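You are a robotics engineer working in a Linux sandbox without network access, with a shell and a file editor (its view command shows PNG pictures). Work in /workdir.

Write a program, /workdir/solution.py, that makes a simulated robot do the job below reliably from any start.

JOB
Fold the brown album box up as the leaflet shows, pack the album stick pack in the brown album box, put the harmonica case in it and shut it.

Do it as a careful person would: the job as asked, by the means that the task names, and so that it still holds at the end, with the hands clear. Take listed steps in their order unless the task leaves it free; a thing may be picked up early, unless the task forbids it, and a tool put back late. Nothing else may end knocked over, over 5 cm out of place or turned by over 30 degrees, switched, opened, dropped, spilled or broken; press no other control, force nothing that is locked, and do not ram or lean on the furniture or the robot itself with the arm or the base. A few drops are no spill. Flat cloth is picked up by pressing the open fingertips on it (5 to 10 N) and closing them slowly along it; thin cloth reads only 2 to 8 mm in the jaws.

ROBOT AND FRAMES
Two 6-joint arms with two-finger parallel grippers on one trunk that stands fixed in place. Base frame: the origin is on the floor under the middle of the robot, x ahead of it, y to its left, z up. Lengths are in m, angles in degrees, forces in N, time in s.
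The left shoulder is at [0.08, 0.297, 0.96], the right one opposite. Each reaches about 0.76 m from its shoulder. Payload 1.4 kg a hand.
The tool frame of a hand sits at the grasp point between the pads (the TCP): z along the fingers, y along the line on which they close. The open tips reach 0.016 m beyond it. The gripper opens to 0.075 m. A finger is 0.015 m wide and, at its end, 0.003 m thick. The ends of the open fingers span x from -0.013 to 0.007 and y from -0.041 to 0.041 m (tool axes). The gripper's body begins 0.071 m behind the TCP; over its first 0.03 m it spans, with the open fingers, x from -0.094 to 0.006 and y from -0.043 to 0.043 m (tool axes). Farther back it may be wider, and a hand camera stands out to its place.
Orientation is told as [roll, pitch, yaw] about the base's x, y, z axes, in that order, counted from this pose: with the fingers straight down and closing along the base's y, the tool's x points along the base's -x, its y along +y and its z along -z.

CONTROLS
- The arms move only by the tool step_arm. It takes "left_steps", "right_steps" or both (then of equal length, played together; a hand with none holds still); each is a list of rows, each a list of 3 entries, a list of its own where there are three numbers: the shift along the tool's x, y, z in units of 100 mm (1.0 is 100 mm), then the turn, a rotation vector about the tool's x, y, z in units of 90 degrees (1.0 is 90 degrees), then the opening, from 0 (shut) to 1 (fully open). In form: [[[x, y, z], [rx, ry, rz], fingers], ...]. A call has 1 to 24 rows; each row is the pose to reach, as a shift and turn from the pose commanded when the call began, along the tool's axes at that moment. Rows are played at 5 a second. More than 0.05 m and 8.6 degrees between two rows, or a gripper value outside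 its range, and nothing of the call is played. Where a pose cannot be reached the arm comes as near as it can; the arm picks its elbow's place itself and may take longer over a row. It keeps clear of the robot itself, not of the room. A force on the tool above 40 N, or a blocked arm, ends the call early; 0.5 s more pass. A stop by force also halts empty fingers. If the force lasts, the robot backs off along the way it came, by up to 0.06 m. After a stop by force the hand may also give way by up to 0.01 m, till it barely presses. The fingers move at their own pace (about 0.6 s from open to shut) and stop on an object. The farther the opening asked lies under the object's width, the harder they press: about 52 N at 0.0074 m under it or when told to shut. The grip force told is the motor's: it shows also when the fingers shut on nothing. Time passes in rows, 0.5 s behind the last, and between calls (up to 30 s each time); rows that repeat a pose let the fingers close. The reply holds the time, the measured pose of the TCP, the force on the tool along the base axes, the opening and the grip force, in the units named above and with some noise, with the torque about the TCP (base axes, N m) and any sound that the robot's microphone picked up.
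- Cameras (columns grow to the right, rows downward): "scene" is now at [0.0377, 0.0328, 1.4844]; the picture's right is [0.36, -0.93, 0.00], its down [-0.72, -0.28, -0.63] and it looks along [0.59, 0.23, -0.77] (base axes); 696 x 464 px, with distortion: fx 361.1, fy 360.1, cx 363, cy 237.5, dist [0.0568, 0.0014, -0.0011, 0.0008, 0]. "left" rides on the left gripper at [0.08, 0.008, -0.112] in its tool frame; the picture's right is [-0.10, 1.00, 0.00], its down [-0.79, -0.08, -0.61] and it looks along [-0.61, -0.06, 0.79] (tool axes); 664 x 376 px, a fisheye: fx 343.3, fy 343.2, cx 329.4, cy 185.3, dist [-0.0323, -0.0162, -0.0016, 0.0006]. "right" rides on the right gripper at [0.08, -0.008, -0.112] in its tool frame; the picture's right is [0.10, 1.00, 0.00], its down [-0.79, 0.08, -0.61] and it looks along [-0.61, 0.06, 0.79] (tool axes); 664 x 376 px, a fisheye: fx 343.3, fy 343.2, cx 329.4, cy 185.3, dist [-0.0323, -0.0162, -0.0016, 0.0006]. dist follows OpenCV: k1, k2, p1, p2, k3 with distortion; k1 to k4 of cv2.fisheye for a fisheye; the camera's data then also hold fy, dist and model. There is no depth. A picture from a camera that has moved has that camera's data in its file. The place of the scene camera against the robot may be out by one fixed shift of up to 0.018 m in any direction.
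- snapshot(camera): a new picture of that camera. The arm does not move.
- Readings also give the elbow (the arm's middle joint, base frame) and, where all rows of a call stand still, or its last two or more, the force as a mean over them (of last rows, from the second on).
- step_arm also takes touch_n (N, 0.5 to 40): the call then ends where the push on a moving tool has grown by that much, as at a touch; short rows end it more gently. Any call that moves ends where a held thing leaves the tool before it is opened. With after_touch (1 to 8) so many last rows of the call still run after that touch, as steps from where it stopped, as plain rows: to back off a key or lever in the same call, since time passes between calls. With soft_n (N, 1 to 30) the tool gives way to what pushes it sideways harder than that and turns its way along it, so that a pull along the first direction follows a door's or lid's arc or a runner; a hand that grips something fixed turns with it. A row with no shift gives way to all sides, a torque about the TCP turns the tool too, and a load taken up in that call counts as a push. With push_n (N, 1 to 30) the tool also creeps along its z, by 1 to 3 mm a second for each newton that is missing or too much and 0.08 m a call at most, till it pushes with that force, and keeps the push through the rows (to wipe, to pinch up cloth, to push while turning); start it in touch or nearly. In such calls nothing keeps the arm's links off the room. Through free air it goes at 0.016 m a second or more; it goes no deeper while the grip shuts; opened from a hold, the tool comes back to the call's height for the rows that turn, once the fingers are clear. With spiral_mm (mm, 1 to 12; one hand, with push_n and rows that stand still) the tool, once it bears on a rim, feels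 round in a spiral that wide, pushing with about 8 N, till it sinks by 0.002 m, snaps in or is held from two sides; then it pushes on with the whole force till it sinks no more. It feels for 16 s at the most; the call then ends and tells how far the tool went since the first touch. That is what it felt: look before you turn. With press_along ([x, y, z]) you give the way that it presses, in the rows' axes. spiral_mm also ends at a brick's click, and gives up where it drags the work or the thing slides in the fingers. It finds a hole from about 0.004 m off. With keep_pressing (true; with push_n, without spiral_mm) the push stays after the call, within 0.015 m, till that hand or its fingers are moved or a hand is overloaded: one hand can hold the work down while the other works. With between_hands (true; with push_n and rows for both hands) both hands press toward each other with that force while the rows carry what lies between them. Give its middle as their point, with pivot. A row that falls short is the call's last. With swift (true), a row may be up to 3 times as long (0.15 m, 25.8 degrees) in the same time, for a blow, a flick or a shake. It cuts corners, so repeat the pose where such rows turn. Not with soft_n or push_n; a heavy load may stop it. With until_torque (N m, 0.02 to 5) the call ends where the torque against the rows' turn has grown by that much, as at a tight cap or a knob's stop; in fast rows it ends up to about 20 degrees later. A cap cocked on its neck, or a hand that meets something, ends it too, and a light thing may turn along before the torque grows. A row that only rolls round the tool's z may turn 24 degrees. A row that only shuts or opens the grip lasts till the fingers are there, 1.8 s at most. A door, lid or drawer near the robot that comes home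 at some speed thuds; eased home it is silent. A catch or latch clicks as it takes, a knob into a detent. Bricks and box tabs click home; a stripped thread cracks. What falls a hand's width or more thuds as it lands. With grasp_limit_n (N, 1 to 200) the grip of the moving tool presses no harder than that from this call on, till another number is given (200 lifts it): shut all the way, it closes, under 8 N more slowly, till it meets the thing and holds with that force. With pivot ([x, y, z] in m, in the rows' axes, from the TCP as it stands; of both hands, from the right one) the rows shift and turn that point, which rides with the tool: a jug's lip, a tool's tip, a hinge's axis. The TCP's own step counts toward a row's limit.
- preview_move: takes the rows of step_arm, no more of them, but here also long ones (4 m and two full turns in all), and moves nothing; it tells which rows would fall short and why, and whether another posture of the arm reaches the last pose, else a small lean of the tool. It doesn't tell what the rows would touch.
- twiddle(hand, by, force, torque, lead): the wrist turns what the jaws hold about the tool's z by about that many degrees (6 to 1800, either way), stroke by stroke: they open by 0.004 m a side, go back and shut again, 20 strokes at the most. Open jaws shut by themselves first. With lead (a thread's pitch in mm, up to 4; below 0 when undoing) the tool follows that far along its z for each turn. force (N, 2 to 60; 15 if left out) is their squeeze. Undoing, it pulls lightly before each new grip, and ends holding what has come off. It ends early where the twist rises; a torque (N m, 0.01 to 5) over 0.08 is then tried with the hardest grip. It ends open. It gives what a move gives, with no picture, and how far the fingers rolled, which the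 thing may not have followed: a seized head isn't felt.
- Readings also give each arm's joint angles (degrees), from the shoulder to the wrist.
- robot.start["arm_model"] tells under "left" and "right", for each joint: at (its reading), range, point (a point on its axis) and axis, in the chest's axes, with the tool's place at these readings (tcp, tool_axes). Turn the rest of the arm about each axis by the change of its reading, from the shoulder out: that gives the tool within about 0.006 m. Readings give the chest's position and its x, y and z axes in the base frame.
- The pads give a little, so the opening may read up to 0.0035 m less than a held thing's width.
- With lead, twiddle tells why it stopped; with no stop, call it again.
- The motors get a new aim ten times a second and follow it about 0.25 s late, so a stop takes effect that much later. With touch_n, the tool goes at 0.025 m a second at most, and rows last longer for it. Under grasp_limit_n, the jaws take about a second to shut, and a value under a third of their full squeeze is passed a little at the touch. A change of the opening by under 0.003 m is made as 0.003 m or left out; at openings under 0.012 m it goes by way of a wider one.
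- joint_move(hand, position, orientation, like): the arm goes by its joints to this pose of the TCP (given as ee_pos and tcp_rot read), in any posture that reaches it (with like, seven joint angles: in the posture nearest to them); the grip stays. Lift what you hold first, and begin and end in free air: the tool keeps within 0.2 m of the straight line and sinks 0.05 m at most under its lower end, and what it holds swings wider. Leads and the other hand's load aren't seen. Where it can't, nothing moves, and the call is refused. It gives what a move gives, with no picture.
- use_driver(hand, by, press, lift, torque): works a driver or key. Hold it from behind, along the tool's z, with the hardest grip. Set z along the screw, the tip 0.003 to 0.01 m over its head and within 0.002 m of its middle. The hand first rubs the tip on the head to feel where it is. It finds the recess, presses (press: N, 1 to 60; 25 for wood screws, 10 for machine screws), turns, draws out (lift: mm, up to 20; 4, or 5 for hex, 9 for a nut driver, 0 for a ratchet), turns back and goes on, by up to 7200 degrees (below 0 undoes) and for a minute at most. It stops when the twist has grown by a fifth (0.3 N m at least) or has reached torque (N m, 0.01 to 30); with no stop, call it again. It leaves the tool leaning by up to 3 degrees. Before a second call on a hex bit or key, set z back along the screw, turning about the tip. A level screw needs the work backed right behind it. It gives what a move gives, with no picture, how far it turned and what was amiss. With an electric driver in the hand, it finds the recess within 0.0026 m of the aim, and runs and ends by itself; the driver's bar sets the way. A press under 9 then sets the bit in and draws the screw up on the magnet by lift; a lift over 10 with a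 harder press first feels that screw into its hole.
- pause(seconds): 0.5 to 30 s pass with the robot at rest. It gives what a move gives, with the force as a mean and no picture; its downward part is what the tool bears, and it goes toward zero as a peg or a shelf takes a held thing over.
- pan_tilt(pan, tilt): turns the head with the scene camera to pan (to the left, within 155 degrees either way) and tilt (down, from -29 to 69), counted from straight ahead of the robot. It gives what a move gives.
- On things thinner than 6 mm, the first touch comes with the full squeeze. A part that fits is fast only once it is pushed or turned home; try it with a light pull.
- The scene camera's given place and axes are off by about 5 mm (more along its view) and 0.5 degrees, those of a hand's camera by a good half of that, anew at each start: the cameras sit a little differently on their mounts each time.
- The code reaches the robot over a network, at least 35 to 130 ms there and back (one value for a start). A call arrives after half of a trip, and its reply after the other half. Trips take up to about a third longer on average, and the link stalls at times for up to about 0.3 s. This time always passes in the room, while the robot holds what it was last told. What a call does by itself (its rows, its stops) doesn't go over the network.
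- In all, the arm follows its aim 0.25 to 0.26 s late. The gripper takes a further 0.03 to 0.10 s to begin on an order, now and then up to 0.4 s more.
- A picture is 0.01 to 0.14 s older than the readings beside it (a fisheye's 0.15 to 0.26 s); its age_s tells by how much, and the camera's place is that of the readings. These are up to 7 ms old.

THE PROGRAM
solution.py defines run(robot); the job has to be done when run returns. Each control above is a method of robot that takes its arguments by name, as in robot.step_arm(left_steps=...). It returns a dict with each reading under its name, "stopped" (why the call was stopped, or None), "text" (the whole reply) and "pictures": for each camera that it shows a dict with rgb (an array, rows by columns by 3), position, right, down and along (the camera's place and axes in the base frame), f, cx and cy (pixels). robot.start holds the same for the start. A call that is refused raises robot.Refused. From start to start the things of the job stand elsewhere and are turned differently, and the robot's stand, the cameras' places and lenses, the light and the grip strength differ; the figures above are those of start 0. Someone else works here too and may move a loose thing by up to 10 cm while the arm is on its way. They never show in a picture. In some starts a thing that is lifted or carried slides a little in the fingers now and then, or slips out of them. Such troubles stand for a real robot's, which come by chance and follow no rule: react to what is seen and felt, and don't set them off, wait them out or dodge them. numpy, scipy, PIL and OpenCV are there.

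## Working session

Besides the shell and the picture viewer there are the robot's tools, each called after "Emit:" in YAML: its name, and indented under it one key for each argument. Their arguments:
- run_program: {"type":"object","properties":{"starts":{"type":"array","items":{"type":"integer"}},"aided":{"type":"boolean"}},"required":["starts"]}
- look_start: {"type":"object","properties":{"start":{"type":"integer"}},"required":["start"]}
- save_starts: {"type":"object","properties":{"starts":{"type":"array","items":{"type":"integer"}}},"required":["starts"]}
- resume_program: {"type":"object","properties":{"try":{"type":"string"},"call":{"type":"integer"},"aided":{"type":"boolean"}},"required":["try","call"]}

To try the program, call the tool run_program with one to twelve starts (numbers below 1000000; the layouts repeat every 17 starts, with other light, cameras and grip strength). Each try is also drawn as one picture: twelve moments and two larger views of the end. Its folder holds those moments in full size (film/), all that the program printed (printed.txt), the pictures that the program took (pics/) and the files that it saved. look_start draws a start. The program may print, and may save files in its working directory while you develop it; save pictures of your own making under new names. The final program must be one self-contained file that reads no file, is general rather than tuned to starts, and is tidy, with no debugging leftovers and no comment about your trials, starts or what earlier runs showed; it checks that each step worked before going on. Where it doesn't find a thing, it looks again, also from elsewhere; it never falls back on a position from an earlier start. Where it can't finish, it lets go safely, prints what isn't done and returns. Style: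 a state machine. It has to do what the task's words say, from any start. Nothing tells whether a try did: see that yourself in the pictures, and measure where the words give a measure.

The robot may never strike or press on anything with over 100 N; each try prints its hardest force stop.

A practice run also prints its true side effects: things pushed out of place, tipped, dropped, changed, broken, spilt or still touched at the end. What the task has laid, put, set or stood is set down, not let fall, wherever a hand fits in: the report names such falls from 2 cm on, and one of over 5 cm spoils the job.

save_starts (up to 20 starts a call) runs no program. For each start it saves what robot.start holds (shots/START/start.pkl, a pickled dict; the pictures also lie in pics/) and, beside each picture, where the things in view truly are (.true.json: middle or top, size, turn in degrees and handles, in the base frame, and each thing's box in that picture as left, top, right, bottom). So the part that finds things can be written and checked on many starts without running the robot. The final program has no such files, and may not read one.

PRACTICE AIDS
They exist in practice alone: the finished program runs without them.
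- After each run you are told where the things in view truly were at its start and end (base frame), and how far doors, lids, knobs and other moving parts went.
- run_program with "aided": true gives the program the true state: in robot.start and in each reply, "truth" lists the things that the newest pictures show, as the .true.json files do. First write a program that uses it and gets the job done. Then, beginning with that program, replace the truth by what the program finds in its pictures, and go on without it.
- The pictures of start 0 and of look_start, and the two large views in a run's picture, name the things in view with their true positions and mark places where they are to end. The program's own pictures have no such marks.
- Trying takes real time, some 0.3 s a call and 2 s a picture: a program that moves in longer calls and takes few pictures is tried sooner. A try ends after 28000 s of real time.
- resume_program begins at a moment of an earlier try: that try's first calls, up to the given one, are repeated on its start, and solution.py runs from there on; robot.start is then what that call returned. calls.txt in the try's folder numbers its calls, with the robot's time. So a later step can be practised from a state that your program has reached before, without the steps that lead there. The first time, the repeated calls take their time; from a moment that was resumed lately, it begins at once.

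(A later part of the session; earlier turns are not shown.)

```bash
cd /workdir/dev; cat dbg.py; cat mk.sh; cat embed.py | head -30
```

```text
# ---- development helpers
import json, pickle, os, time, sys, io, base64, zlib, traceback
np.set_printoptions(precision=1, suppress=True, linewidth=220)
LOG = open('log.txt', 'w') if os.path.exists('solution.py') and not os.path.exists('dev') else None
OPT = dict(stop=None, mirror=False, save=True)
CKS = {}
def P(*a): print(*a, file=LOG, flush=True)
TN = {'left side':'side L','right side':'side R','left front ear':'front ear L','right front ear':'front ear R','left back ear':'back ear L','right back ear':'back ear R','front wall':'front','wall top':'top','inner wall':'inner','back wall':'back','lid':'lid','lid flap':'flap','left lid wing':'wing L','right lid wing':'wing R'}
def things(tr):
    if not tr: return {}
    tr = tr['things'] if isinstance(tr, dict) else tr
    return {t['name'].replace('brown album box', '').strip() or 'box': t for t in tr}
def short(n): return ''.join(w[0] for w in n.split()) if ' ' in n else n
PIV = {'lid flap': (0, 283.7), 'wall top': (0, -130.6), 'front wall': (0, -81.7), 'back wall': (0, 81.7), 'lid': (0, 130.6), 'left side': (-96.6, 0), 'right side': (96.6, 0)}
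def truepose(T):
    ks = [k for k in PIV if k in T and k in D.get('fresh', T) and 'box' in D.get('fresh', T) and abs(T[k]['pivot'][2] - 0.7415) < 0.0016]
    A = np.array([(0, 0)] + [PIV[k] for k in ks]) @ [1, 1j]; Bq = np.array([T['box']['centre'][:2]] + [T[k]['pivot'][:2] for k in ks]) @ [1e3, 1e3j]
    z = ((Bq - Bq.mean()) * np.conj(A - A.mean())).sum() + 6000 * np.exp(1j * T['box']['yaw'] * RAD); z /= abs(z); c = Bq.mean() - z * A.mean()
    return np.array([c.real, c.imag, np.angle(z) / RAD])
def tangles(T): return {TN[k]: t['now'] for k, t in T.items() if k in TN}
def bstate(b): return ' '.join('%s=%.0f' % (short(k), a) for k, a in b.angles().items() if abs(a) > 0.7) + ' box%s' % b.box
def overlay(b, view, sc=1, x=None):
    im = cv2.resize(view.picture['rgb'][:, :, ::-1], None, fx=sc, fy=sc, interpolation=cv2.INTER_CUBIC); cam = b.camera(view, x)[0]
    m = cv2.resize(view.blind.astype(np.uint8), None, fx=sc, fy=sc); cv2.drawContours(im, cv2.findContours(m, cv2.RETR_LIST, cv2.CHAIN_APPROX_NONE)[0], -1, (255, 0, 0), 1)
    for f, seek, image, col in ((CARD.contours, step_along, view.brown, (0, 0, 255)), (CARD.rims, ridge_along, view.flutes, (0, 255, 0))):
        _, px, nm = f(b.frames(x), cam)
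        if not len(px): continue
        sh, ok = seek(image, view.blind, px, nm, 3, 0.05)
        for p, good, bl in zip(px, ok & (abs(sh) < 1.2), sample(view.blind, px)):
            if not bl: cv2.circle(im, tuple(np.round(((p+.5)*sc-.5)*16).astype(int)), 12, col if good else (255, 255, 255) if col[2] else (255, 255, 0), -1, cv2.LINE_AA, 4)
    return im if view.name == 'scene' else cv2.rotate(im, cv2.ROTATE_180)
D = dict(n=0, T={}, shown={}, bad=0, rig=None, box=None, share=0)
def caller():
    f = sys._getframe(2); names = []; me = arm = None
    while f:
        n = f.f_code.co_name
        if n not in ('call', 'send', 'play', 'move', 'glide', 'follow', '_counted', 'view', '<listcomp>', 'work', 'run', 'wrapped') and not (n == 'swing' and isinstance(f.f_locals.get('self'), Arm)):
            if not names: me, arm = f.f_locals.get('self'), f.f_locals.get('arm')
            names.append(n)
        f = f.f_back
    return names[0] if names else '', me, arm
_call = Rig.call
def _counted(self, control, **k):
    D['rig'] = self; D['n'] += 1; r = _call(self, control, **k); T = things(r.get('truth')); D['T'].update(T); D['fresh'] = T
    D['pending'] = (D['n'], control, caller(), [h for h in ROOT if h + '_steps' in k], r)
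    if control != 'step_arm': flush(self)
    return r
def flush(self):
    if not D.get('pending'): return
    n, control, (name, me, arm), hands, r = D.pop('pending'); s = ''; T = D['fresh']
    for h in hands:
        a = self.arms[h]; w = a.width; s += ' ' + h[0].upper()
        if isinstance(me, Straddle) and (a is arm): s += ' B(%.0f,%.0f) A(%.0f,%.0f) th%.0f' % (*me.measure(a, -w * 500), *me.measure(a, w * 500), rotvec(a.tool()[1] @ me.upright.T) @ me.axis)
        elif name not in ('travel',): F = self.belief.frames(); s += ' (%.0f,%.0f,%.0f)' % tuple((a.here().at - F[1][0]) @ F[0][0] * 1e3)
        s += ' w%.0f' % (w * 1e3) + (' g%.0f' % r[h + '_grip_force'] if r[h + '_grip_force'] > 2 else '')
    if name in OPT.get('forces', ()): s += ' F%.0f,%.0f' % (r['left_contact_force'][2], r['right_contact_force'][2])
    for k, v in sorted(tangles(T).items()):
        if k in OPT.get('fine', ()): s += ' %s=%.1f' % (short(k), v)
        elif abs(v - D['shown'].get(k, 0)) > 1.9: s += ' %s=%.0f' % (short(k), v); D['shown'][k] = v
    if 'box' in T:
        c = np.array([*np.array(T['box']['centre']) * 1e3, T['box']['yaw'], T['box']['tilt']])
        if D['box'] is None or abs(c - D['box']).max() > 1.9: s += ' box(%.0f,%.0f,%.0f' % (c[0], c[1], c[3]) + (',t%.0f)' % c[4] if c[4] > 1 else ')'); D['box'] = c
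    if r['stopped']: s += ' STOP ' + ('left-tool' if 'held thing' in r['stopped'] else r['stopped'][:80])
    for l in r['text'].split('\n'):
        if 'out of reach' in l or 'heard' in l: s += ' !' + l.replace('out of reach, approached as far as the arm can', 'OOR')[:110]; D['bad'] += 'reach' in l
    if s or control not in ('snapshot', 'pause'): P('%d %s%s' % (n, name if control == 'step_arm' else control, s))
    if D['bad'] > 12: raise SystemExit
Rig.call = _counted
_play = Rig.play
def _flushed(self, plans, **o):
    try: return _play(self, plans, **o)
    finally: flush(self)
_counted0 = _counted
def _counted(self, control, **k):
    if D.get('pending'): flush(self)
    return _counted0(self, control, **k)
_flushed.__code__ = _flushed.__code__.replace(co_name='play'); Rig.play = _flushed; Rig.call = _counted
_adopt = Belief.adopt
def _adopted(self, fit): D['share'] = fit.merit; D['fit'] = fit; return _adopt(self, fit)
Belief.adopt = _adopted
_guess = best_guess
def best_guess(belief, view, guesses, span, turn):
    dump_view(view, 'g', x=belief.x.copy(), cov=belief.cov.copy(), mount=belief.mount, guesses=guesses, span=span, turn=turn)
    ok = _guess(belief, view, guesses, span, turn); A = belief.angles()
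    P('%d GUESS %s %s %.2f' % (D['n'], view.name[0], 'ok' if ok else 'FAIL', D['share']), ' '.join('%s=%.0f/%.0f' % (short(k), A[k], tangles(D['T']).get(k, -99)) for k in guesses[0]), belief.box); return ok
def dump_view(view, name, **k):
    if OPT['save']: pickle.dump(dict(name=view.name, pic={**view.picture, 'rgb': cv2.imencode('.png', view.picture['rgb'])[1]}, arms=view.arms, T=dict(D['T']), fresh=list(D['fresh']), **k), open('%s%04d.pkl' % (name, D['n']), 'wb'))
_locate = locate
def locate(belief, view, unsure=None, span=0.03, turn=4):
    dump_view(view, 'v', x=belief.x.copy(), cov=belief.cov.copy(), mount=belief.mount, unsure=dict(unsure or {}), span=span, turn=turn); t0 = time.process_time()
    ok = _locate(belief, view, unsure, span, turn); T = D['T']; s = ''; A = belief.angles()
    if 'box' in T: s = 'dbox%s%s' % (belief.box - truepose(T), '' if 'box' in D.get('fresh', T) else '?'); s += ''.join(' %s=%.0f/%.0f' % (short(k), A[k], v) for k, v in tangles(T).items() if abs(A[k] - v) > 2.9 or k in (unsure or {}))
    else: s = bstate(belief)
    P('%d LOOK %s %s %.2f %s' % (D['n'], view.name[0], 'ok' if ok else 'FAIL', D['share'], s))
    if OPT['mirror'] and 'box' in T:
        for k, v in tangles(T).items():
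            if abs(A[k] - v) > 2.5 or not ok: belief.reset(belief.slot(k), v, 1)
        if ok and abs(belief.box - truepose(T) - D.setdefault('off', belief.box - truepose(T))).max() < 9: D['off'] = belief.box - truepose(T)
        elif 'off' in D: belief.reset(belief.part['box'], truepose(T) + D['off'], (1.5, 1.5, .5)); P('  box mirrored'); return True
    return ok
_find = Item.find
def _item_find(self, view, camera, table):
    ok = _find(self, view, camera, table); t = D['T'].get(self.name); b = D['rig'].belief
    if view.name != 'scene': dump_view(view, 'i', x=b.x.copy(), cov=b.cov.copy(), mount=b.mount, item=self.name, table=(table.place, table.turn))
    P('%d ITEM %s %s %s' % (D['n'], self.name[:5], view.name[0], 'no' if not ok else '%s %.0f' % (self.footing.place[:2] * 1e3, self.footing.turn)), 'true %s %.0f' % (np.array(t['centre']) * 1e3, t['yaw']) if t else '')
    return ok
Item.find = _item_find
_room = Bench.make_room
def _make_room(self, steps):
    t0 = time.process_time(); r = _room(self, steps); P('ROOM', [(a.hand[0], *[getattr(x, 'name', x) for x in w]) for a, w in r], "'%.0f')" % steps[0].best(self.site, [self.belief.box])[0], self.belief.box); return r
Bench.make_room = _make_room
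_place = Planner.route
def _placed(self, *a):
    t0 = time.process_time(); r = _place(self, *a); P('PLACE', a[1], '->', r[0][-1], len(r[0]), '%.0f' % r[1], 'cpu %.0f' % (time.process_time() - t0)); return r
Planner.route = _placed
class Saver(pickle.Pickler):
    def persistent_id(self, o):
        if isinstance(o, type) and globals().get(o.__name__) is o: return o.__name__
        if o is D['rig'].robot: return 'ROBOT'
        if o is D['rig'].reply: return 'REPLY'
        if isinstance(o, np.ndarray) and o.size > 2000 and len(o) != len(D['rig'].belief.x): return 'NONE'
def checkpoint(job, state):
    if getattr(job, 'overview', None) is not None: return
    f = io.BytesIO(); Saver(f).dump((job, state, {k: D[k] for k in ('n', 'shown', 'box', 'T')}, D.get('off'))); open('ck%04d.bin' % D['n'], 'wb').write(pickle.dumps((job.rig.reply['time'], job.rig.reply['left_ee_pos'], zlib.compress(f.getvalue()))))
def wrap_state(name):
    method = getattr(Job, name)
    def wrapped(self, attempt):
        if name == OPT['stop']: P('STOPPED before', name); raise SystemExit
        if self.planner: checkpoint(self, name)
        P('== %s %d call %d t=%.0f %s' % (name, attempt, D['n'], self.rig.reply['time'], ' '.join('%s=%.0f' % (short(k), v) for k, v in sorted(tangles(D['T']).items()) if abs(v) > 1.5) if not attempt else ''))
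        try: return method(self, attempt)
        except Trouble as t: P('TROUBLE', t); raise
        except Setback: P('SETBACK', [f.name for f in traceback.extract_tb(sys.exc_info()[2])]); raise
    setattr(Job, name, wrapped)
for _n in Job.STATES: wrap_state(_n)
def run(robot):
    key = sorted(CKS, key=lambda k: abs(k[0] - robot.start['time']) + 300 * abs(k[1] - robot.start['left_ee_pos'][0])) if robot.start['time'] > 1 else []
    if key: P('resumed', key[0], robot.start['time'], robot.start['left_ee_pos'][0])
    try:
        if not key: job = Job(robot); D['rig'] = job.rig; D['T'].update(things(robot.start.get('truth'))); job.work()
        else:
            class Loader(pickle.Unpickler):
                def persistent_load(self, k): return robot if k == 'ROBOT' else robot.start if k == 'REPLY' else None if k == 'NONE' else globals()[k]
            old, state, d, off = Loader(io.BytesIO(zlib.decompress(base64.b64decode(CKS[key[0]])))).load(); D.update(d, rig=old.rig)
            if off is not None: D['off'] = off
            job = Job.__new__(Job); _init = Bench.__init__; Bench.__init__ = lambda *a: None; job.__init__(robot); Bench.__init__ = _init
            vars(job).update({k: v for k, v in vars(old).items() if k != 'steps'}); job.planner = Planner(job.site, job.belief.box); vars(job).setdefault('locked', list(LOCKED) if job.angle('front') > 80 else ()); [vars(a).setdefault('doubt', 1.0) for a in job.arms.values()]; job.work(state)
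        P('END t=%.0f' % job.rig.reply['time'], ' '.join('%s=%.0f' % (short(k), v) for k, v in sorted(tangles(D['T']).items())))
    except SystemExit: P('EXIT')
    except Exception: P(traceback.format_exc()[-900:]); print('exception')
#!/bin/bash
# mk.sh [extra files]: library + dbg + extras -> solution.py and dev/lib.py
cd /workdir/dev; cat src/[1-7]*.py dbg.py > lib.py; cat lib.py "$@" > ../solution.py; python3 -m py_compile ../solution.py; rm -rf ../__pycache__
"""embed.py RUN:CALL ... -> st.py with the checkpoints"""
import sys,glob,base64,pickle
o=''
for a in sys.argv[1:]:
    r,c=a.split(':'); run=sorted(glob.glob('/workdir/runs/%s*'%r) if '_' not in r else glob.glob('/workdir/runs/%s'%r.replace('_','_start')))[-1]
    t,p,b=pickle.load(open(f'{run}/ck{int(c):04d}.bin','rb')); o+='CKS[(%r, %r)] = %r\n'%(t,float(p[0]),base64.b64encode(b)); print(run.split('/')[-1],c,len(b))
open('/workdir/dev/st.py','w').write(o)
```

```bash
cd /workdir/dev; grep -n "STOP" /workdir/runs/077_start31/log.txt | head; grep -n -A12 "== lid 0" /workdir/runs/077_start31/log.txt | cut -c1-220; grep -i "hardest\|force stop" -r /workdir/runs/077_start31/*.txt | head -5; ls /workdir/runs/077_start31 | grep -v "pkl\|bin"; cat src/40_arm.py
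```

```text
110:93 scoop L B(8,25) A(22,24) th-6 w15 g2 sR=49 box(429,87,42) STOP left-tool
112:95 scoop L B(5,28) A(10,28) th-6 w5 g7 sR=76 box(436,90,43) STOP left-tool
113:96 scoop L B(5,29) A(10,29) th-5 w5 g4 R (-588,-294,284) w75 box(437,88,44) STOP left-tool
114:97 scoop L B(7,28) A(11,28) th-4 w4 g6 R (-589,-294,284) w75 sR=79 box(440,90,44) STOP left-tool
277:239 roll_down R B(-29,6) A(-2,5) th-1 w27 front=89 feL=90 feR=90 inner=68 top=90 STOP left-tool
279:241 clamp R B(-20,1) A(-3,1) th-1 w17 g12 inner=95 top=75 STOP left-tool
364:314 scoop L B(9,6) A(13,4) th-24 w4 g32 lid=-0 wR=45 box(374,79,27) STOP left-tool
416:359 scoop L B(2,-0) A(16,-0) th-1 w15 g4 wL=68 STOP left-tool
492:426 lift L B(216,4) A(216,4) th-51 w0 STOP stopped in row 9 (left hand): the force on the tool passed its limit at 40 N (th
481:== lid 0 call 416 t=912 back=2 beL=86 beR=90 flap=52 front=89 feL=90 feR=90 inner=95 sL=90 sR=90 top=84 wL=96 wR=95
482-ROOM [('l', 1, 10), ('r', -1, 20)] '16') [459.1 -22.9  24.5]
483-417 travel L w75
484-418 travel R w0 g46
485-419 LOOK r ok 0.88 dbox[-3.3 -3.7 -0.2]
486-420 travel L w75
487-421 LOOK l ok 0.89 dbox[-1.  -4.8 -0.4]
488-422 travel L w0 g47
489-423 lid R (6,-78,62) w0 g46
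490-424 lid R (3,-75,54) w0 g46 front=90
491-425 lift L B(233,8) A(233,8) th-50 w0 g46
492-426 lift L B(216,4) A(216,4) th-51 w0 STOP stopped in row 9 (left hand): the force on the tool passed its limit at 40 N (th
493-427 lift R (3,-72,53) w0 g46
calls.txt
film
film.png
log.txt
pics
printed.txt
solution.py


# ---------------------------------------------------------------- moving the arms

class Pose:
    """A point of the tool at a place, with the tool's axes, its opening and the push that it is to give."""

    def __init__(self, at, R, width, point=TIP, push=(0, 0, 0), twist=(0, 0, 0), aim=None):
        self.at, self.R, self.width, self.point = np.asarray(at, float), R, width, np.asarray(point, float)
        self.push, self.twist = np.asarray(push, float), np.asarray(twist, float)
        self.aim = width if aim is None else aim        # the opening that is asked for

    @property
    def tcp(self):
        return self.at - self.R @ self.point

    def but(self, **changes):
        fields = dict(vars(self), aim=None) if "width" in changes else vars(self)
        return Pose(**{**fields, **changes})

    def towards(self, other, k):
        mixed = {name: value + (getattr(other, name) - value) * k for name, value in vars(self).items()}
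        return Pose(**{**mixed, "R": self.R @ rot(rotvec(self.R.T @ other.R) * k)})


def row_count(a, b):
    """The number of rows that the step from one command to another takes."""
    return int(max(np.linalg.norm(b[0] - a[0]) / 0.047, np.linalg.norm(rotvec(a[1].T @ b[1])) / 8.3)) + 1


def joint_rows(hand, a, b):
    """The number of rows for an even move between two sets of joint angles."""
    poses = [forward(hand, q) for q in np.linspace(a, b, 7)]
    return int(6 * max(max(np.linalg.norm(v[0] - u[0]) / 0.043, np.linalg.norm(rotvec(u[1].T @ v[1])) / 7.8)
                       for u, v in zip(poses, poses[1:]))) + 1


def between(a, b, count):
    turn = rotvec(a[1].T @ b[1])
    return [(a[0] + (b[0] - a[0]) * k, a[1] @ rot(turn * k), b[2]) for k in np.arange(1, count + 1) / count]


class Arm:
    """Turns true poses into commands that allow for the soft joints and their friction."""

    def __init__(self, hand, rig):
        self.hand, self.rig = hand, rig
        self.stiction = np.array([0.15, 0.3, 0.35, 0.45, 0.45, 0.3])
        self.command = self.read()
        self.opening = min(FULL_OPEN, self.width)
        self.drift, self.load = np.zeros(6), np.zeros(6)      # which way each joint last moved, and its load
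        self.goal, self.lead = None, np.zeros(3)              # the last pose asked for, and how far beyond it aims
        self.doubt = 0.0                                      # how unsure the command is, since a call was cut short

    def read(self):
        return np.array(self.rig.reply[self.hand + "_ee_pos"]), from_rpy(self.rig.reply[self.hand + "_tcp_rot"])

    @property
    def q(self):
        return inverse(self.hand, *self.read())[0]

    @property
    def width(self):
        return self.rig.reply[self.hand + "_gripper_width"]

    def friction(self, q, load=0):
        return self.stiction + 0.07 * abs(gravity_torque(self.hand, q) + load) / STIFFNESS

    def strain(self):
        return inverse(self.hand, *self.command)[0] - self.q

    def state(self):
        q = self.q
        lag = np.clip((self.strain() + self.load / STIFFNESS) / self.friction(q, self.load), -1, 1)
        return q, lag, self.load, self.width

    def tool(self):
        return self.rig.belief.true_tool(self.hand, *self.state()[:3])

    def here(self, point=TIP):
        p, R = self.tool()
        return Pose(p + R @ point, R, self.width, point, aim=self.opening)

    def felt(self, point=TIP):
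        """The push that the tool gives at this point, from how far the joints trail their commands."""
        q = self.q
        p, R, points, axes = forward(self.hand, q)
        friction = self.friction(q, self.load)
        lever = np.cross(axes, p + R @ point - points) / (STIFFNESS * friction)[:, None]
        return np.linalg.lstsq(lever, self.strain() / friction - self.drift, rcond=None)[0]

    def motor_angles(self, pose):
        """The readings at which the tool truly has this pose, and the load on the joints there."""
        belief = self.rig.belief
        q = belief.link_angles(self.hand, pose.tcp, pose.R)[0]
        p, R, points, axes = forward(self.hand, q)
        load = -(np.cross(axes, p + R @ pose.point - points) @ pose.push + axes @ pose.twist)
        load *= 15 / max(np.linalg.norm(load / STIFFNESS @ axes), 15)       # a hand turned farther counts as blocked
        return q - belief.link_error(self.hand, q, 0, load), load

    def row(self, q, opening):
        return (*forward(self.hand, np.clip(q, JOINT_LOW, JOINT_HIGH))[:2], opening)

    def plan(self, way, speed, spin):
        """Commands, five a second, along straight lines from the last goal through the poses of `way`."""
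        last = self.goal or self.here(way[0].point)
        before, rows = self.motor_angles(last)[0], []
        for goal in way:
            goal = goal.but(at=goal.at + self.lead)
            count = max(np.linalg.norm(goal.at - last.at) / speed, np.linalg.norm(rotvec(last.R.T @ goal.R)) / spin,
                        np.linalg.norm(goal.push - last.push) / 14, 0.01)
            count = int(np.ceil(count * 5))
            for k in range(1, count + 1):
                pose = last.towards(goal, k / count)
                q, self.load = self.motor_angles(pose)
                self.drift = np.clip(self.drift + (q - before) / 0.1, -1, 1)
                give = self.drift * (self.friction(q, self.load) + Belief.PLAY) - self.load / STIFFNESS
                row = self.row(q + give, pose.aim)
                rows += between(rows[-1], row, row_count(rows[-1], row)) if rows else [row]
                before = q
            last = goal
        self.goal = last
        return rows

    def glide(self, *way, **options):
        return self.rig.move({self: way}, **options)

    def catch_up(self, goal, limit):
        """Aims the farther from now on, the more the hand trails this pose."""
        short = goal.at - self.here(goal.point).at
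        self.lead = np.clip(self.lead + 0.7 * unit(short) * max(np.linalg.norm(short) - 0.001, 0), -limit, limit)

    def swing(self, path, width):
        """Moves the links through these angles, in free air, and learns how much the joints stick and trail."""
        rows, before = [], path[0]
        for goal in path[1:]:
            for q in np.linspace(before, goal, joint_rows(self.hand, before, goal) + 1)[1:]:
                self.drift = np.clip(self.drift + (q - before) / 0.1, -1, 1)
                motors = q - self.rig.belief.link_error(self.hand, q, 0, 0)
                row = self.row(motors + self.drift * (self.friction(q) + Belief.PLAY), width)
                rows += between(rows[-1], row, row_count(rows[-1], row)) if rows else [row]
                before = q
        self.goal, self.lead, self.load = None, np.zeros(3), np.zeros(6)
        if not self.rig.play({self: rows + rows[-1:]}):
            return False
        excess, moved = self.strain() - self.drift * self.friction(self.q), abs(path[-1] - path[-2]) > 3
        self.stiction += 0.15 * (1 - self.doubt) * moved * np.clip(excess * self.drift, -0.3, 0.3)
        self.stiction = np.maximum(self.stiction, 0.05)
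        self.command = forward(self.hand, inverse(self.hand, *self.command)[0] - self.doubt * excess)[:2]
        self.doubt /= 1 + self.doubt
        return True


class Rig:
    """The robot with its latest readings."""

    def __init__(self, robot):
        self.robot, self.reply, self.clicks = robot, robot.start, 0
        self.belief = Belief(robot.start)
        self.arms = {hand: Arm(hand, self) for hand in ROOT}

    def call(self, control, **arguments):
        self.reply = {**self.reply, **getattr(self.robot, control)(**arguments)}
        self.clicks += "".join(re.findall("heard:.*", self.reply["text"])).count("click")
        return self.reply

    def send(self, plans, **options):
        """Sends as many planned commands as one call takes."""
        steps = {}
        for arm, rows in plans.items():
            p0, R0 = arm.command
            steps[arm.hand + "_steps"] = [[((p - p0) @ R0 * 10).tolist(), (rotvec(R0.T @ R) / 90).tolist(),
                                           float(np.clip(aim / FULL_OPEN, 0, 1))] for p, R, aim in rows[:24]]
        return self.call("step_arm", **steps, **options)

    def play(self, plans, **options):
        """Sends planned commands; tells whether all of them were played."""
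        length, movers, whole = max(len(rows) for rows in plans.values()), list(plans), True
        plans = {arm: (rows + rows[-1:] * length)[:length] for arm, rows in plans.items()}
        for _ in range(length // 24 + 12):
            lead = max(row_count(arm.command, rows[0]) for arm, rows in plans.items())
            plans = {arm: between(arm.command, rows[0], lead) + rows[1:] for arm, rows in plans.items()}
            reply, length = self.send(plans, **options), max(len(rows) for rows in plans.values())
            stop = reply["stopped"] or ""
            cut_short = stop or "out of reach" in reply["text"]
            for arm in self.arms.values() if stop else ():      # a stop leaves the resting arm slack too
                plans.setdefault(arm, [(*arm.command, arm.opening)] * length)
            for arm, rows in plans.items():
                arm.command, arm.opening = (arm.read() if cut_short else rows[:24][-1][:2]), rows[:24][-1][2]
            if cut_short and "held thing" not in stop:
                for arm in movers if whole else plans:
                    arm.goal, arm.load, arm.doubt = None, np.zeros(6), 1.0
                plans, whole = {arm: rows[:2] for arm, rows in plans.items() if whole and arm not in movers}, False
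            else:
                done = int(re.search(r"row (\d+)", stop).group(1)) - 1 if stop else 24
                plans = {arm: rows[done:] for arm, rows in plans.items() if rows[done:]}
            if not plans:
                return whole
        return False

    def move(self, ways, speed=0.08, spin=35, dwell=0, **options):
        """Moves one or both hands through their poses."""
        plans = {arm: arm.plan(way, speed, spin) for arm, way in ways.items()}
        return self.play({arm: rows + rows[-1:] * dwell for arm, rows in plans.items()}, **options)

    def follow(self, goals, limit=0.025, **options):
        """Moves each hand to its pose, and lets it catch up from then on."""
        went = self.move({arm: [goal] for arm, goal in goals.items()}, **{"speed": 0.05, **options})
        for arm, goal in goals.items():
            arm.catch_up(goal, limit)
        return went

    def view(self, name):
        """Takes a picture, once the arms have come to rest."""
        for _ in range(4):
            before = [arm.q for arm in self.arms.values()]
            picture = self.call("snapshot", camera=name)["pictures"][name]
            if abs(np.subtract(before, [arm.q for arm in self.arms.values()])).max() < 0.3:
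                break
            self.call("pause", seconds=0.5)
        view = View(name, picture, {hand: arm.state() for hand, arm in self.arms.items()})
        self.belief.admit(view)
        return view
```

```bash
cd /workdir/dev; cat > t.py <<'E'
s=open('dbg.py').read()
s=s.replace("""else r['stopped'][:80])""","""else r['stopped'][11:260].replace('the force on the tool passed its limit','F') + ''.join(' %s F%s M%s q%s' % (h[0], r[h + '_contact_force'], r[h + '_wrist_torque'], self.arms[h].q) for h in hands))""")
open('dbg.py','w').write(s)
E
python3 t.py; ./mk.sh
```

```text
(no output)
```

Emit:
run_program:
  starts: [29,30,40,41,36,37,38,39,42,43,44,33]
  aided: true

```text
start 29: the program ran to its end; ended at 1101 s after 525 calls; force stops 1, the hardest at 40 N; side effects: none; picture: runs/078_start29/film.png
truly, at the start (base frame, m): brown album box middle [0.347, 0.128, 0.741], turned 41.0 degrees; album stick pack middle [0.537, -0.05, 0.749], turned 77.0 degrees; brown album box inside top [0.346, 0.129, 0.743], turned 41.0 degrees; harmonica case middle [0.631, 0.054, 0.751], turned -36.0 degrees; brown album box back wall middle [0.277, 0.208, 0.741], turned to -0.0 degrees (shut 90.0, open 0.0); brown album box right back ear middle [0.368, 0.287, 0.741], turned to 0.0 degrees (shut 90.0, open 0.0); brown album box right side middle [0.438, 0.208, 0.741], turned to 0.0 degrees (shut 90.0, open 0.0); brown album box lid middle [0.21, 0.284, 0.741], turned to 0.0 degrees (shut 90.0, open 0.0); brown album box right lid wing middle [0.292, 0.359, 0.741], turned to 0.0 degrees (shut 90.0, open 0.0); brown album box left back ear middle [0.186, 0.128, 0.741], turned to 0.0 degrees (shut 90.0, open 0.0); brown album box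 left side middle [0.256, 0.048, 0.741], turned to 0.0 degrees (shut 90.0, open 0.0); brown album box left lid wing middle [0.125, 0.213, 0.741], turned to 0.0 degrees (shut 90.0, open 0.0); brown album box front wall middle [0.417, 0.048, 0.741], turned to -0.0 degrees (shut 90.0, open 0.0); brown album box right front ear middle [0.509, 0.127, 0.741], turned to -0.0 degrees (shut 90.0, open 0.0); album box leaflet middle [0.53, 0.424, 0.873], turned -45.0 degrees; brown album box lid flap middle [0.147, 0.356, 0.741], turned to 0.0 degrees (shut 90.0, open 0.0)
truly, at the end (base frame, m): brown album box middle [0.474, -0.004, 0.741], turned 27.0 degrees; album stick pack middle [0.439, -0.027, 0.752], turned 119.0 degrees; brown album box inside top [0.473, -0.002, 0.743], turned 27.0 degrees; harmonica case middle [0.504, 0.016, 0.754], turned -63.0 degrees; album box leaflet middle [0.532, 0.426, 0.873], turned -46.0 degrees; shirt basket middle [0.068, 0.806, 0.785], turned -135.0 degrees
truly, parts that move: brown album box back wall turns from 90 (shut) to 0 (open) degrees: -0 at the start, -2.8 to 90.5 on the way, 87.6 at the end; brown album box right back ear turns from 90 (shut) to 0 (open) degrees: 0 at the start, -12.3 to 157.9 on the way, 89.5 at the end; brown album box right side turns from 90 (shut) to 0 (open) degrees: 0 at the start, 0 to 141.9 on the way, 89.7 at the end; brown album box lid turns from 90 (shut) to 0 (open) degrees: 0 at the start, -0.2 to 94.9 on the way, 94.9 at the end; brown album box right lid wing turns from 90 (shut) to 0 (open) degrees: 0 at the start, -0.8 to 161.5 on the way, 94.6 at the end; brown album box left back ear turns from 90 (shut) to 0 (open) degrees: 0 at the start, -13.9 to 157.1 on the way, 89.4 at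 the end; brown album box left side turns from 90 (shut) to 0 (open) degrees: 0 at the start, 0 to 142.6 on the way, 89.9 at the end; brown album box left lid wing turns from 90 (shut) to 0 (open) degrees: 0 at the start, 0 to 164.9 on the way, 96.7 at the end
The box is folded, packed and shut.

start 30: the program ran to its end; ended at 1615 s after 732 calls; force stops 2, the hardest at 40 N; side effects: none; picture: runs/078_start30/film.png
truly, at the start (base frame, m): brown album box middle [0.414, 0.234, 0.741], turned 37.0 degrees; album stick pack middle [0.547, 0.004, 0.749], turned 61.0 degrees; brown album box inside top [0.413, 0.235, 0.743], turned 37.0 degrees; harmonica case middle [0.652, 0.072, 0.751], turned -22.0 degrees; brown album box left back ear middle [0.254, 0.244, 0.741], turned to 0.0 degrees (shut 90.0, open 0.0); brown album box back wall middle [0.35, 0.318, 0.741], turned to -0.0 degrees (shut 90.0, open 0.0); brown album box left side middle [0.318, 0.16, 0.741], turned to 0.0 degrees (shut 90.0, open 0.0); brown album box left lid wing middle [0.199, 0.334, 0.741], turned to 0.0 degrees (shut 90.0, open 0.0); brown album box lid middle [0.289, 0.399, 0.741], turned to 0.0 degrees (shut 90.0, open 0.0); brown album box right back ear middle [0.446, 0.391, 0.741], turned to 0.0 degrees (shut 90.0, open 0.0); brown album box left front ear middle [0.383, 0.075, 0.741], turned to -0.0 degrees (shut 90.0, open 0.0); brown album box front wall middle [0.479, 0.149, 0.741], turned to -0.0 degrees (shut 90.0, open 0.0); brown album box right side middle [0.511, 0.307, 0.741], turned to 0.0 degrees (shut 90.0, open 0.0); brown album box right lid wing middle [0.375, 0.468, 0.741], turned to 0.0 degrees (shut 90.0, open 0.0); brown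 album box lid flap middle [0.23, 0.475, 0.741], turned to 0.0 degrees (shut 90.0, open 0.0); brown album box wall top middle [0.496, 0.127, 0.741], turned to -0.0 degrees (shut 90.0, open 0.0)
truly, at the end (base frame, m): brown album box middle [0.557, -0.007, 0.741], turned 18.0 degrees; album stick pack middle [0.505, -0.022, 0.752], turned 95.0 degrees; brown album box inside top [0.557, -0.006, 0.743], turned 18.0 degrees; harmonica case middle [0.597, 0.015, 0.754], turned -74.0 degrees; album box leaflet middle [0.57, 0.464, 0.873], turned -46.0 degrees; teal band t-shirt middle [0.112, 0.846, 0.776], its own corners (two of the hem, then the upper outer ends) [[0.053, 0.899, 0.745], [0.109, 0.853, 0.745], [0.077, 0.741, 0.745], [0.127, 0.939, 0.745]], the middle of its top edge [0.155, 0.77, 0.749], 21% lying open; shirt basket middle [0.103, 0.841, 0.785], turned -135.0 degrees
truly, parts that move: brown album box left back ear turns from 90 (shut) to 0 (open) degrees: 0 at the start, -6.9 to 153.8 on the way, 89.5 at the end; brown album box back wall turns from 90 (shut) to 0 (open) degrees: -0 at the start, -1.5 to 90.5 on the way, 87 at the end; brown album box left side turns from 90 (shut) to 0 (open) degrees: 0 at the start, 0 to 139.2 on the way, 91.2 at the end; brown album box left lid wing turns from 90 (shut) to 0 (open) degrees: 0 at the start, 0 to 172 on the way, 94.6 at the end; brown album box lid turns from 90 (shut) to 0 (open) degrees: 0 at the start, -4 to 87.4 on the way, 87.2 at the end; brown album box right back ear turns from 90 (shut) to 0 (open) degrees: 0 at the start, -5 to 158.4 on the way, 89.4 at the end; brown album box left front ear turns from 90 (shut) to 0 (open) degrees: -0 at the start, -6.8 to 143.4 on the way, 89.6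 at the end; brown album box front wall turns from 90 (shut) to 0 (open) degrees: -0 at the start, -0 to 91.4 on the way, 89.4 at the end
The box is folded, packed and shut.

start 40: the program ran to its end; ended at 1209 s after 590 calls; force stops 1, the hardest at 40 N; side effects: merch box is still touched; picture: runs/078_start40/film.png
truly, at the start (base frame, m): brown album box middle [0.461, 0.149, 0.741], turned -7.0 degrees; album stick pack middle [0.399, -0.164, 0.749], turned -86.0 degrees; brown album box inside top [0.461, 0.151, 0.743], turned -7.0 degrees; harmonica case middle [0.554, -0.102, 0.751], turned -162.0 degrees; brown album box left side middle [0.341, 0.164, 0.741], turned to 0.0 degrees (shut 90.0, open 0.0); brown album box left back ear middle [0.353, 0.269, 0.741], turned to 0.0 degrees (shut 90.0, open 0.0); brown album box left front ear middle [0.328, 0.057, 0.741], turned to -0.0 degrees (shut 90.0, open 0.0); brown album box back wall middle [0.474, 0.255, 0.741], turned to -0.0 degrees (shut 90.0, open 0.0); brown album box front wall middle [0.448, 0.044, 0.741], turned to -0.0 degrees (shut 90.0, open 0.0); brown album box wall top middle [0.445, 0.016, 0.741], turned to -0.0 degrees (shut 90.0, open 0.0); brown album box left lid wing middle [0.376, 0.371, 0.741], turned to 0.0 degrees (shut 90.0, open 0.0); brown album box inner wall middle [0.441, -0.011, 0.741], turned to 0.0 degrees (shut 90.0, open 0.0); brown album box lid middle [0.486, 0.355, 0.741], turned to 0.0 degrees (shut 90.0, open 0.0); brown album box right side middle [0.581, 0.135, 0.741], turned to 0.0 degrees (shut 90.0, open 0.0); brown album box right back ear middle [0.594, 0.24, 0.741], turned to 0.0 degrees (shut 90.0, open 0.0);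 brown album box right front ear middle [0.568, 0.028, 0.741], turned to -0.0 degrees (shut 90.0, open 0.0)
truly, at the end (base frame, m): brown album box middle [0.413, 0.022, 0.741], turned -14.0 degrees; album stick pack middle [0.399, -0.164, 0.749], turned -86.0 degrees; brown album box inside top [0.414, 0.023, 0.743], turned -14.0 degrees; harmonica case middle [0.554, -0.102, 0.751], turned -162.0 degrees; brown album box front wall middle [0.394, -0.058, 0.766], turned to 89.4 degrees (shut 90.0, open 0.0); brown album box inner wall middle [0.396, -0.051, 0.767], turned to 92.3 degrees (shut 90.0, open 0.0); brown album box wall top middle [0.395, -0.055, 0.791], turned to 86.9 degrees (shut 90.0, open 0.0); brown album box left front ear middle [0.329, -0.038, 0.766], turned to 89.6 degrees (shut 90.0, open 0.0); brown album box right side middle [0.507, -0.002, 0.766], turned to 89.7 degrees (shut 90.0, open 0.0); brown album box left side middle [0.32, 0.045, 0.766], turned to 90.0 degrees (shut 90.0, open 0.0); brown album box right back ear middle [0.499, 0.081, 0.766], turned to 90.5 degrees (shut 90.0, open 0.0); brown album box left back ear middle [0.365, 0.113, 0.766], turned to 91.4 degrees (shut 90.0, open 0.0); brown album box back wall middle [0.439, 0.125, 0.744], turned to 5.3 degrees (shut 90.0, open 0.0); brown album box lid middle [0.463, 0.223, 0.751], turned to -1.4 degrees (shut 90.0, open 0.0); brown album box right lid wing middle [0.571, 0.199, 0.752], turned to 0.9 degrees (shut 90.0, open 0.0); brown album box left lid wing middle [0.356, 0.252, 0.751], turned to 0.1 degrees (shut 90.0, open 0.0)
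truly, parts that move: brown album box left side turns from 90 (shut) to 0 (open) degrees: 0 at the start, 0 to 136.6 on the way, 90 at the end; brown album box left back ear turns from 90 (shut) to 0 (open) degrees: 0 at the start, -5.7 to 158.7 on the way, 91.4 at the end; brown album box left front ear turns from 90 (shut) to 0 (open) degrees: -0 at the start, -5.7 to 148.3 on the way, 89.6 at the end; brown album box back wall turns from 90 (shut) to 0 (open) degrees: -0 at the start, -1.6 to 21.4 on the way, 5.3 at the end; brown album box front wall turns from 90 (shut) to 0 (open) degrees: -0 at the start, -0 to 91.3 on the way, 89.4 at the end; brown album box wall top turns from 90 (shut) to 0 (open) degrees: -0 at the start, -0.1 to 94.8 on the way, 86.9 at the end; brown album box left lid wing turns from 90 (shut) to 0 (open) degrees: 0 at the start, 0 to 0.2 on the way, 0.1 at the end; brown album box inner wall turns from 90 (shut) to 0 (open) degrees: 0 at the start, 0 to 109.3 on the way, 92.3 at the end

start 41: the program ran to its end; ended at 342 s after 178 calls; force stops 1, the hardest at 40 N; side effects: none; picture: runs/078_start41/film.png
truly, at the start (base frame, m): brown album box middle [0.431, 0.163, 0.741], turned 17.0 degrees; album stick pack middle [0.396, -0.156, 0.749], turned 145.0 degrees; brown album box inside top [0.43, 0.165, 0.743], turned 17.0 degrees; harmonica case middle [0.489, -0.124, 0.751], turned 87.0 degrees; brown album box back wall middle [0.4, 0.265, 0.741], turned to -0.0 degrees (shut 90.0, open 0.0); brown album box left side middle [0.315, 0.128, 0.741], turned to 0.0 degrees (shut 90.0, open 0.0); brown album box left back ear middle [0.284, 0.229, 0.741], turned to 0.0 degrees (shut 90.0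, open 0.0); brown album box front wall middle [0.462, 0.061, 0.741], turned to -0.0 degrees (shut 90.0, open 0.0); brown album box lid middle [0.371, 0.362, 0.741], turned to -0.0 degrees (shut 90.0, open 0.0); brown album box right side middle [0.547, 0.198, 0.741], turned to 0.0 degrees (shut 90.0, open 0.0); brown album box right back ear middle [0.516, 0.3, 0.741], turned to 0.0 degrees (shut 90.0, open 0.0); brown album box left front ear middle [0.346, 0.025, 0.741], turned to -0.0 degrees (shut 90.0, open 0.0); brown album box left lid wing middle [0.264, 0.332, 0.741], turned to 0.0 degrees (shut 90.0, open 0.0); brown album box wall top middle [0.47, 0.035, 0.741], turned to -0.0 degrees (shut 90.0, open 0.0); brown album box inner wall middle [0.478, 0.009, 0.741], turned to -0.0 degrees (shut 90.0, open 0.0); brown album box right lid wing middle [0.476, 0.397, 0.741], turned to 0.0 degrees (shut 90.0, open 0.0)
truly, at the end (base frame, m): brown album box middle [0.501, 0.211, 0.741], turned -1.0 degrees; album stick pack middle [0.396, -0.156, 0.749], turned 145.0 degrees; brown album box inside top [0.501, 0.213, 0.743], turned -1.0 degrees; harmonica case middle [0.489, -0.124, 0.751], turned 87.0 degrees; brown album box left lid wing middle [0.394, 0.424, 0.742], turned to 0.2 degrees (shut 90.0, open 0.0); brown album box left back ear middle [0.384, 0.32, 0.752], turned to 0.2 degrees (shut 90.0, open 0.0); brown album box lid flap middle [0.507, 0.515, 0.742], turned to 0.0 degrees (shut 90.0, open 0.0); brown album box lid middle [0.505, 0.418, 0.741], turned to 0.0 degrees (shut 90.0, open 0.0); brown album box left side middle [0.382, 0.214, 0.752], turned to 24.7 degrees (shut 90.0, open 0.0)
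truly, parts that move: brown album box back wall turns from 90 (shut) to 0 (open) degrees: -0 at the start, -0.2 to 0.2 on the way, -0 at the end; brown album box left side turns from 90 (shut) to 0 (open) degrees: 0 at the start, 0 to 54.7 on the way, 24.7 at the end; brown album box left back ear turns from 90 (shut) to 0 (open) degrees: 0 at the start, 0 to 0.2 on the way, 0.2 at the end; brown album box front wall turns from 90 (shut) to 0 (open) degrees: -0 at the start, -0 to 0.3 on the way, 0.2 at the end; brown album box lid turns from 90 (shut) to 0 (open) degrees: -0 at the start, -0.2 to 0.1 on the way, 0 at the end; brown album box right side turns from 90 (shut) to 0 (open) degrees: 0 at the start, 0 to 138.4 on the way, 80.7 at the end; brown album box right back ear turns from 90 (shut) to 0 (open) degrees: 0 at the start, -5.7 to 0.1 on the way, -1.1 at the end; brown album box left front ear turns from 90 (shut) to 0 (open) degrees: -0 at the start, -0 to 0.3 on the way, 0.3 at the end
Stopped, as the box is out of reach. Not done: fold the sides up; turn the ears in; roll the front wall over the ears and lock it; make sure that the front wall is locked; pack the items; draw an item nearer; fold the lid's wings and flap; bring the lid over; tuck the flap in and press the lid shut; make sure that the lid stays shut.

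start 36: the program ran to its end; ended at 1115 s after 524 calls; force stops 1, the hardest at 40 N; side effects: none; picture: runs/078_start36/film.png
truly, at the start (base frame, m): brown album box middle [0.349, 0.063, 0.741], turned 42.0 degrees; album stick pack middle [0.506, -0.15, 0.749], turned 166.0 degrees; brown album box inside top [0.348, 0.064, 0.743], turned 42.0 degrees; harmonica case middle [0.6, -0.013, 0.751], turned 167.0 degrees; brown album box back wall middle [0.278, 0.142, 0.741], turned to -0.0 degrees (shut 90.0, open 0.0); brown album box right back ear middle [0.368, 0.222, 0.741], turned to 0.0 degrees (shut 90.0, open 0.0); brown album box right side middle [0.439, 0.144, 0.741], turned to 0.0 degrees (shut 90.0, open 0.0); brown album box left back ear middle [0.188, 0.06, 0.741], turned to 0.0 degrees (shut 90.0, open 0.0); brown album box left side middle [0.259, -0.018, 0.741], turned to 0.0 degrees (shut 90.0, open 0.0); brown album box lid middle [0.21, 0.217, 0.741], turned to 0.0 degrees (shut 90.0, open 0.0); brown album box front wall middle [0.42, -0.016, 0.741], turned to -0.0 degrees (shut 90.0, open 0.0); brown album box right lid wing middle [0.29, 0.293, 0.741], turned to 0.0 degrees (shut 90.0, open 0.0); brown album box left lid wing middle [0.126, 0.145, 0.741], turned to 0.0 degrees (shut 90.0, open 0.0); brown album box wall top middle [0.439, -0.037, 0.741], turned to -0.0 degrees (shut 90.0, open 0.0); brown album box right front ear middle [0.511, 0.064, 0.741], turned to -0.0 degrees (shut 90.0, open 0.0); brown album box left front ear middle [0.331, -0.098, 0.741], turned to -0.0 degrees (shut 90.0, open 0.0)
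truly, at the end (base frame, m): brown album box middle [0.465, -0.106, 0.741], turned 23.0 degrees; album stick pack middle [0.418, -0.116, 0.752], turned -65.0 degrees; brown album box inside top [0.464, -0.105, 0.743], turned 23.0 degrees; harmonica case middle [0.497, -0.084, 0.754], turned 115.0 degrees; album box leaflet middle [0.496, 0.389, 0.873], turned -45.0 degrees; teal band t-shirt middle [0.041, 0.775, 0.776], its own corners (two of the hem, then the upper outer ends) [[-0.018, 0.828, 0.745], [0.039, 0.783, 0.745], [0.007, 0.671, 0.745], [0.057, 0.868, 0.745]], the middle of its top edge [0.084, 0.699, 0.749], 21% lying open; shirt basket middle [0.033, 0.771, 0.785], turned -135.0 degrees
truly, parts that move: brown album box back wall turns from 90 (shut) to 0 (open) degrees: -0 at the start, -1.7 to 90.5 on the way, 87.6 at the end; brown album box right back ear turns from 90 (shut) to 0 (open) degrees: 0 at the start, -9.7 to 158.7 on the way, 89.4 at the end; brown album box right side turns from 90 (shut) to 0 (open) degrees: 0 at the start, 0 to 139.9 on the way, 89.7 at the end; brown album box left back ear turns from 90 (shut) to 0 (open) degrees: 0 at the start, -14 to 154.8 on the way, 89.4 at the end; brown album box left side turns from 90 (shut) to 0 (open) degrees: 0 at the start, 0 to 141.3 on the way, 90 at the end; brown album box lid turns from 90 (shut) to 0 (open) degrees: 0 at the start, -0.2 to 94.9 on the way, 94.9 at the end; brown album box front wall turns from 90 (shut) to 0 (open) degrees: -0 at the start, -0 to 90.9 on the way, 89.4 at the end; brown album box right lid wing turns from 90 (shut) to 0 (open) degrees: 0 at the start, 0 to 156.9 on the way, 91.8 at the end
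The box is folded, packed and shut.

start 37: the program ran to its end; ended at 1347 s after 607 calls; force stops 2, the hardest at 40 N; side effects: none; picture: runs/078_start37/film.png
truly, at the start (base frame, m): brown album box middle [0.417, 0.083, 0.741], turned 58.0 degrees; album stick pack middle [0.533, -0.17, 0.749], turned -127.0 degrees; brown album box inside top [0.415, 0.084, 0.743], turned 58.0 degrees; harmonica case middle [0.644, -0.049, 0.751], turned -38.0 degrees; brown album box back wall middle [0.327, 0.14, 0.741], turned to -0.0 degrees (shut 90.0, open 0.0); brown album box right back ear middle [0.392, 0.242, 0.741], turned to 0.0 degrees (shut 90.0, open 0.0); brown album box lid middle [0.242, 0.194, 0.741], turned to 0.0 degrees (shut 90.0, open 0.0); brown album box right side middle [0.482, 0.185, 0.741], turned to 0.0 degrees (shut 90.0, open 0.0); brown album box right lid wing middle [0.299, 0.29, 0.741], turned to 0.0 degrees (shut 90.0, open 0.0); brown album box left back ear middle [0.262, 0.038, 0.741], turned to 0.0 degrees (shut 90.0, open 0.0); brown album box left side middle [0.352, -0.019, 0.741], turned to 0.0 degrees (shut 90.0, open 0.0); brown album box left lid wing middle [0.18, 0.102, 0.741], turned to 0.0 degrees (shut 90.0, open 0.0); album box leaflet middle [0.565, 0.318, 0.873], turned -45.0 degrees; brown album box front wall middle [0.506, 0.026, 0.741], turned to -0.0 degrees (shut 90.0, open 0.0); brown album box lid flap middle [0.16, 0.246, 0.741], turned to 0.0 degrees (shut 90.0, open 0.0); brown album box left front ear middle [0.442, -0.077, 0.741], turned to -0.0 degrees (shut 90.0, open 0.0)
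truly, at the end (base frame, m): brown album box middle [0.522, -0.118, 0.741], turned 22.0 degrees; album stick pack middle [0.476, -0.136, 0.752], turned -69.0 degrees; brown album box inside top [0.521, -0.117, 0.743], turned 22.0 degrees; harmonica case middle [0.553, -0.092, 0.754], turned -64.0 degrees; teal band t-shirt middle [0.112, 0.704, 0.776], its own corners (two of the hem, then the upper outer ends) [[0.053, 0.757, 0.745], [0.109, 0.712, 0.745], [0.077, 0.6, 0.745], [0.127, 0.798, 0.745]], the middle of its top edge [0.155, 0.629, 0.749], 21% lying open; shirt basket middle [0.103, 0.7, 0.785], turned -135.0 degrees
truly, parts that move: brown album box back wall turns from 90 (shut) to 0 (open) degrees: -0 at the start, -0.8 to 90.5 on the way, 87.6 at the end; brown album box right back ear turns from 90 (shut) to 0 (open) degrees: 0 at the start, -9.6 to 158.8 on the way, 89.4 at the end; brown album box lid turns from 90 (shut) to 0 (open) degrees: 0 at the start, -3.5 to 94.9 on the way, 94.9 at the end; brown album box right side turns from 90 (shut) to 0 (open) degrees: 0 at the start, 0 to 139.2 on the way, 89.7 at the end; brown album box right lid wing turns from 90 (shut) to 0 (open) degrees: 0 at the start, 0 to 156.1 on the way, 91.3 at the end; brown album box left back ear turns from 90 (shut) to 0 (open) degrees: 0 at the start, -11.5 to 152.5 on the way, 89.4 at the end; brown album box left side turns from 90 (shut) to 0 (open) degrees: 0 at the start, 0 to 140.1 on the way, 90.1 at the end; brown album box left lid wing turns from 90 (shut) to 0 (open) degrees: 0 at the start, 0 to 155.8 on the way, 91.1 at the end
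The box is folded, packed and shut.

start 38: the program ran to its end; ended at 1499 s after 650 calls; force stops 3, the hardest at 40 N; side effects: none; picture: runs/078_start38/film.png
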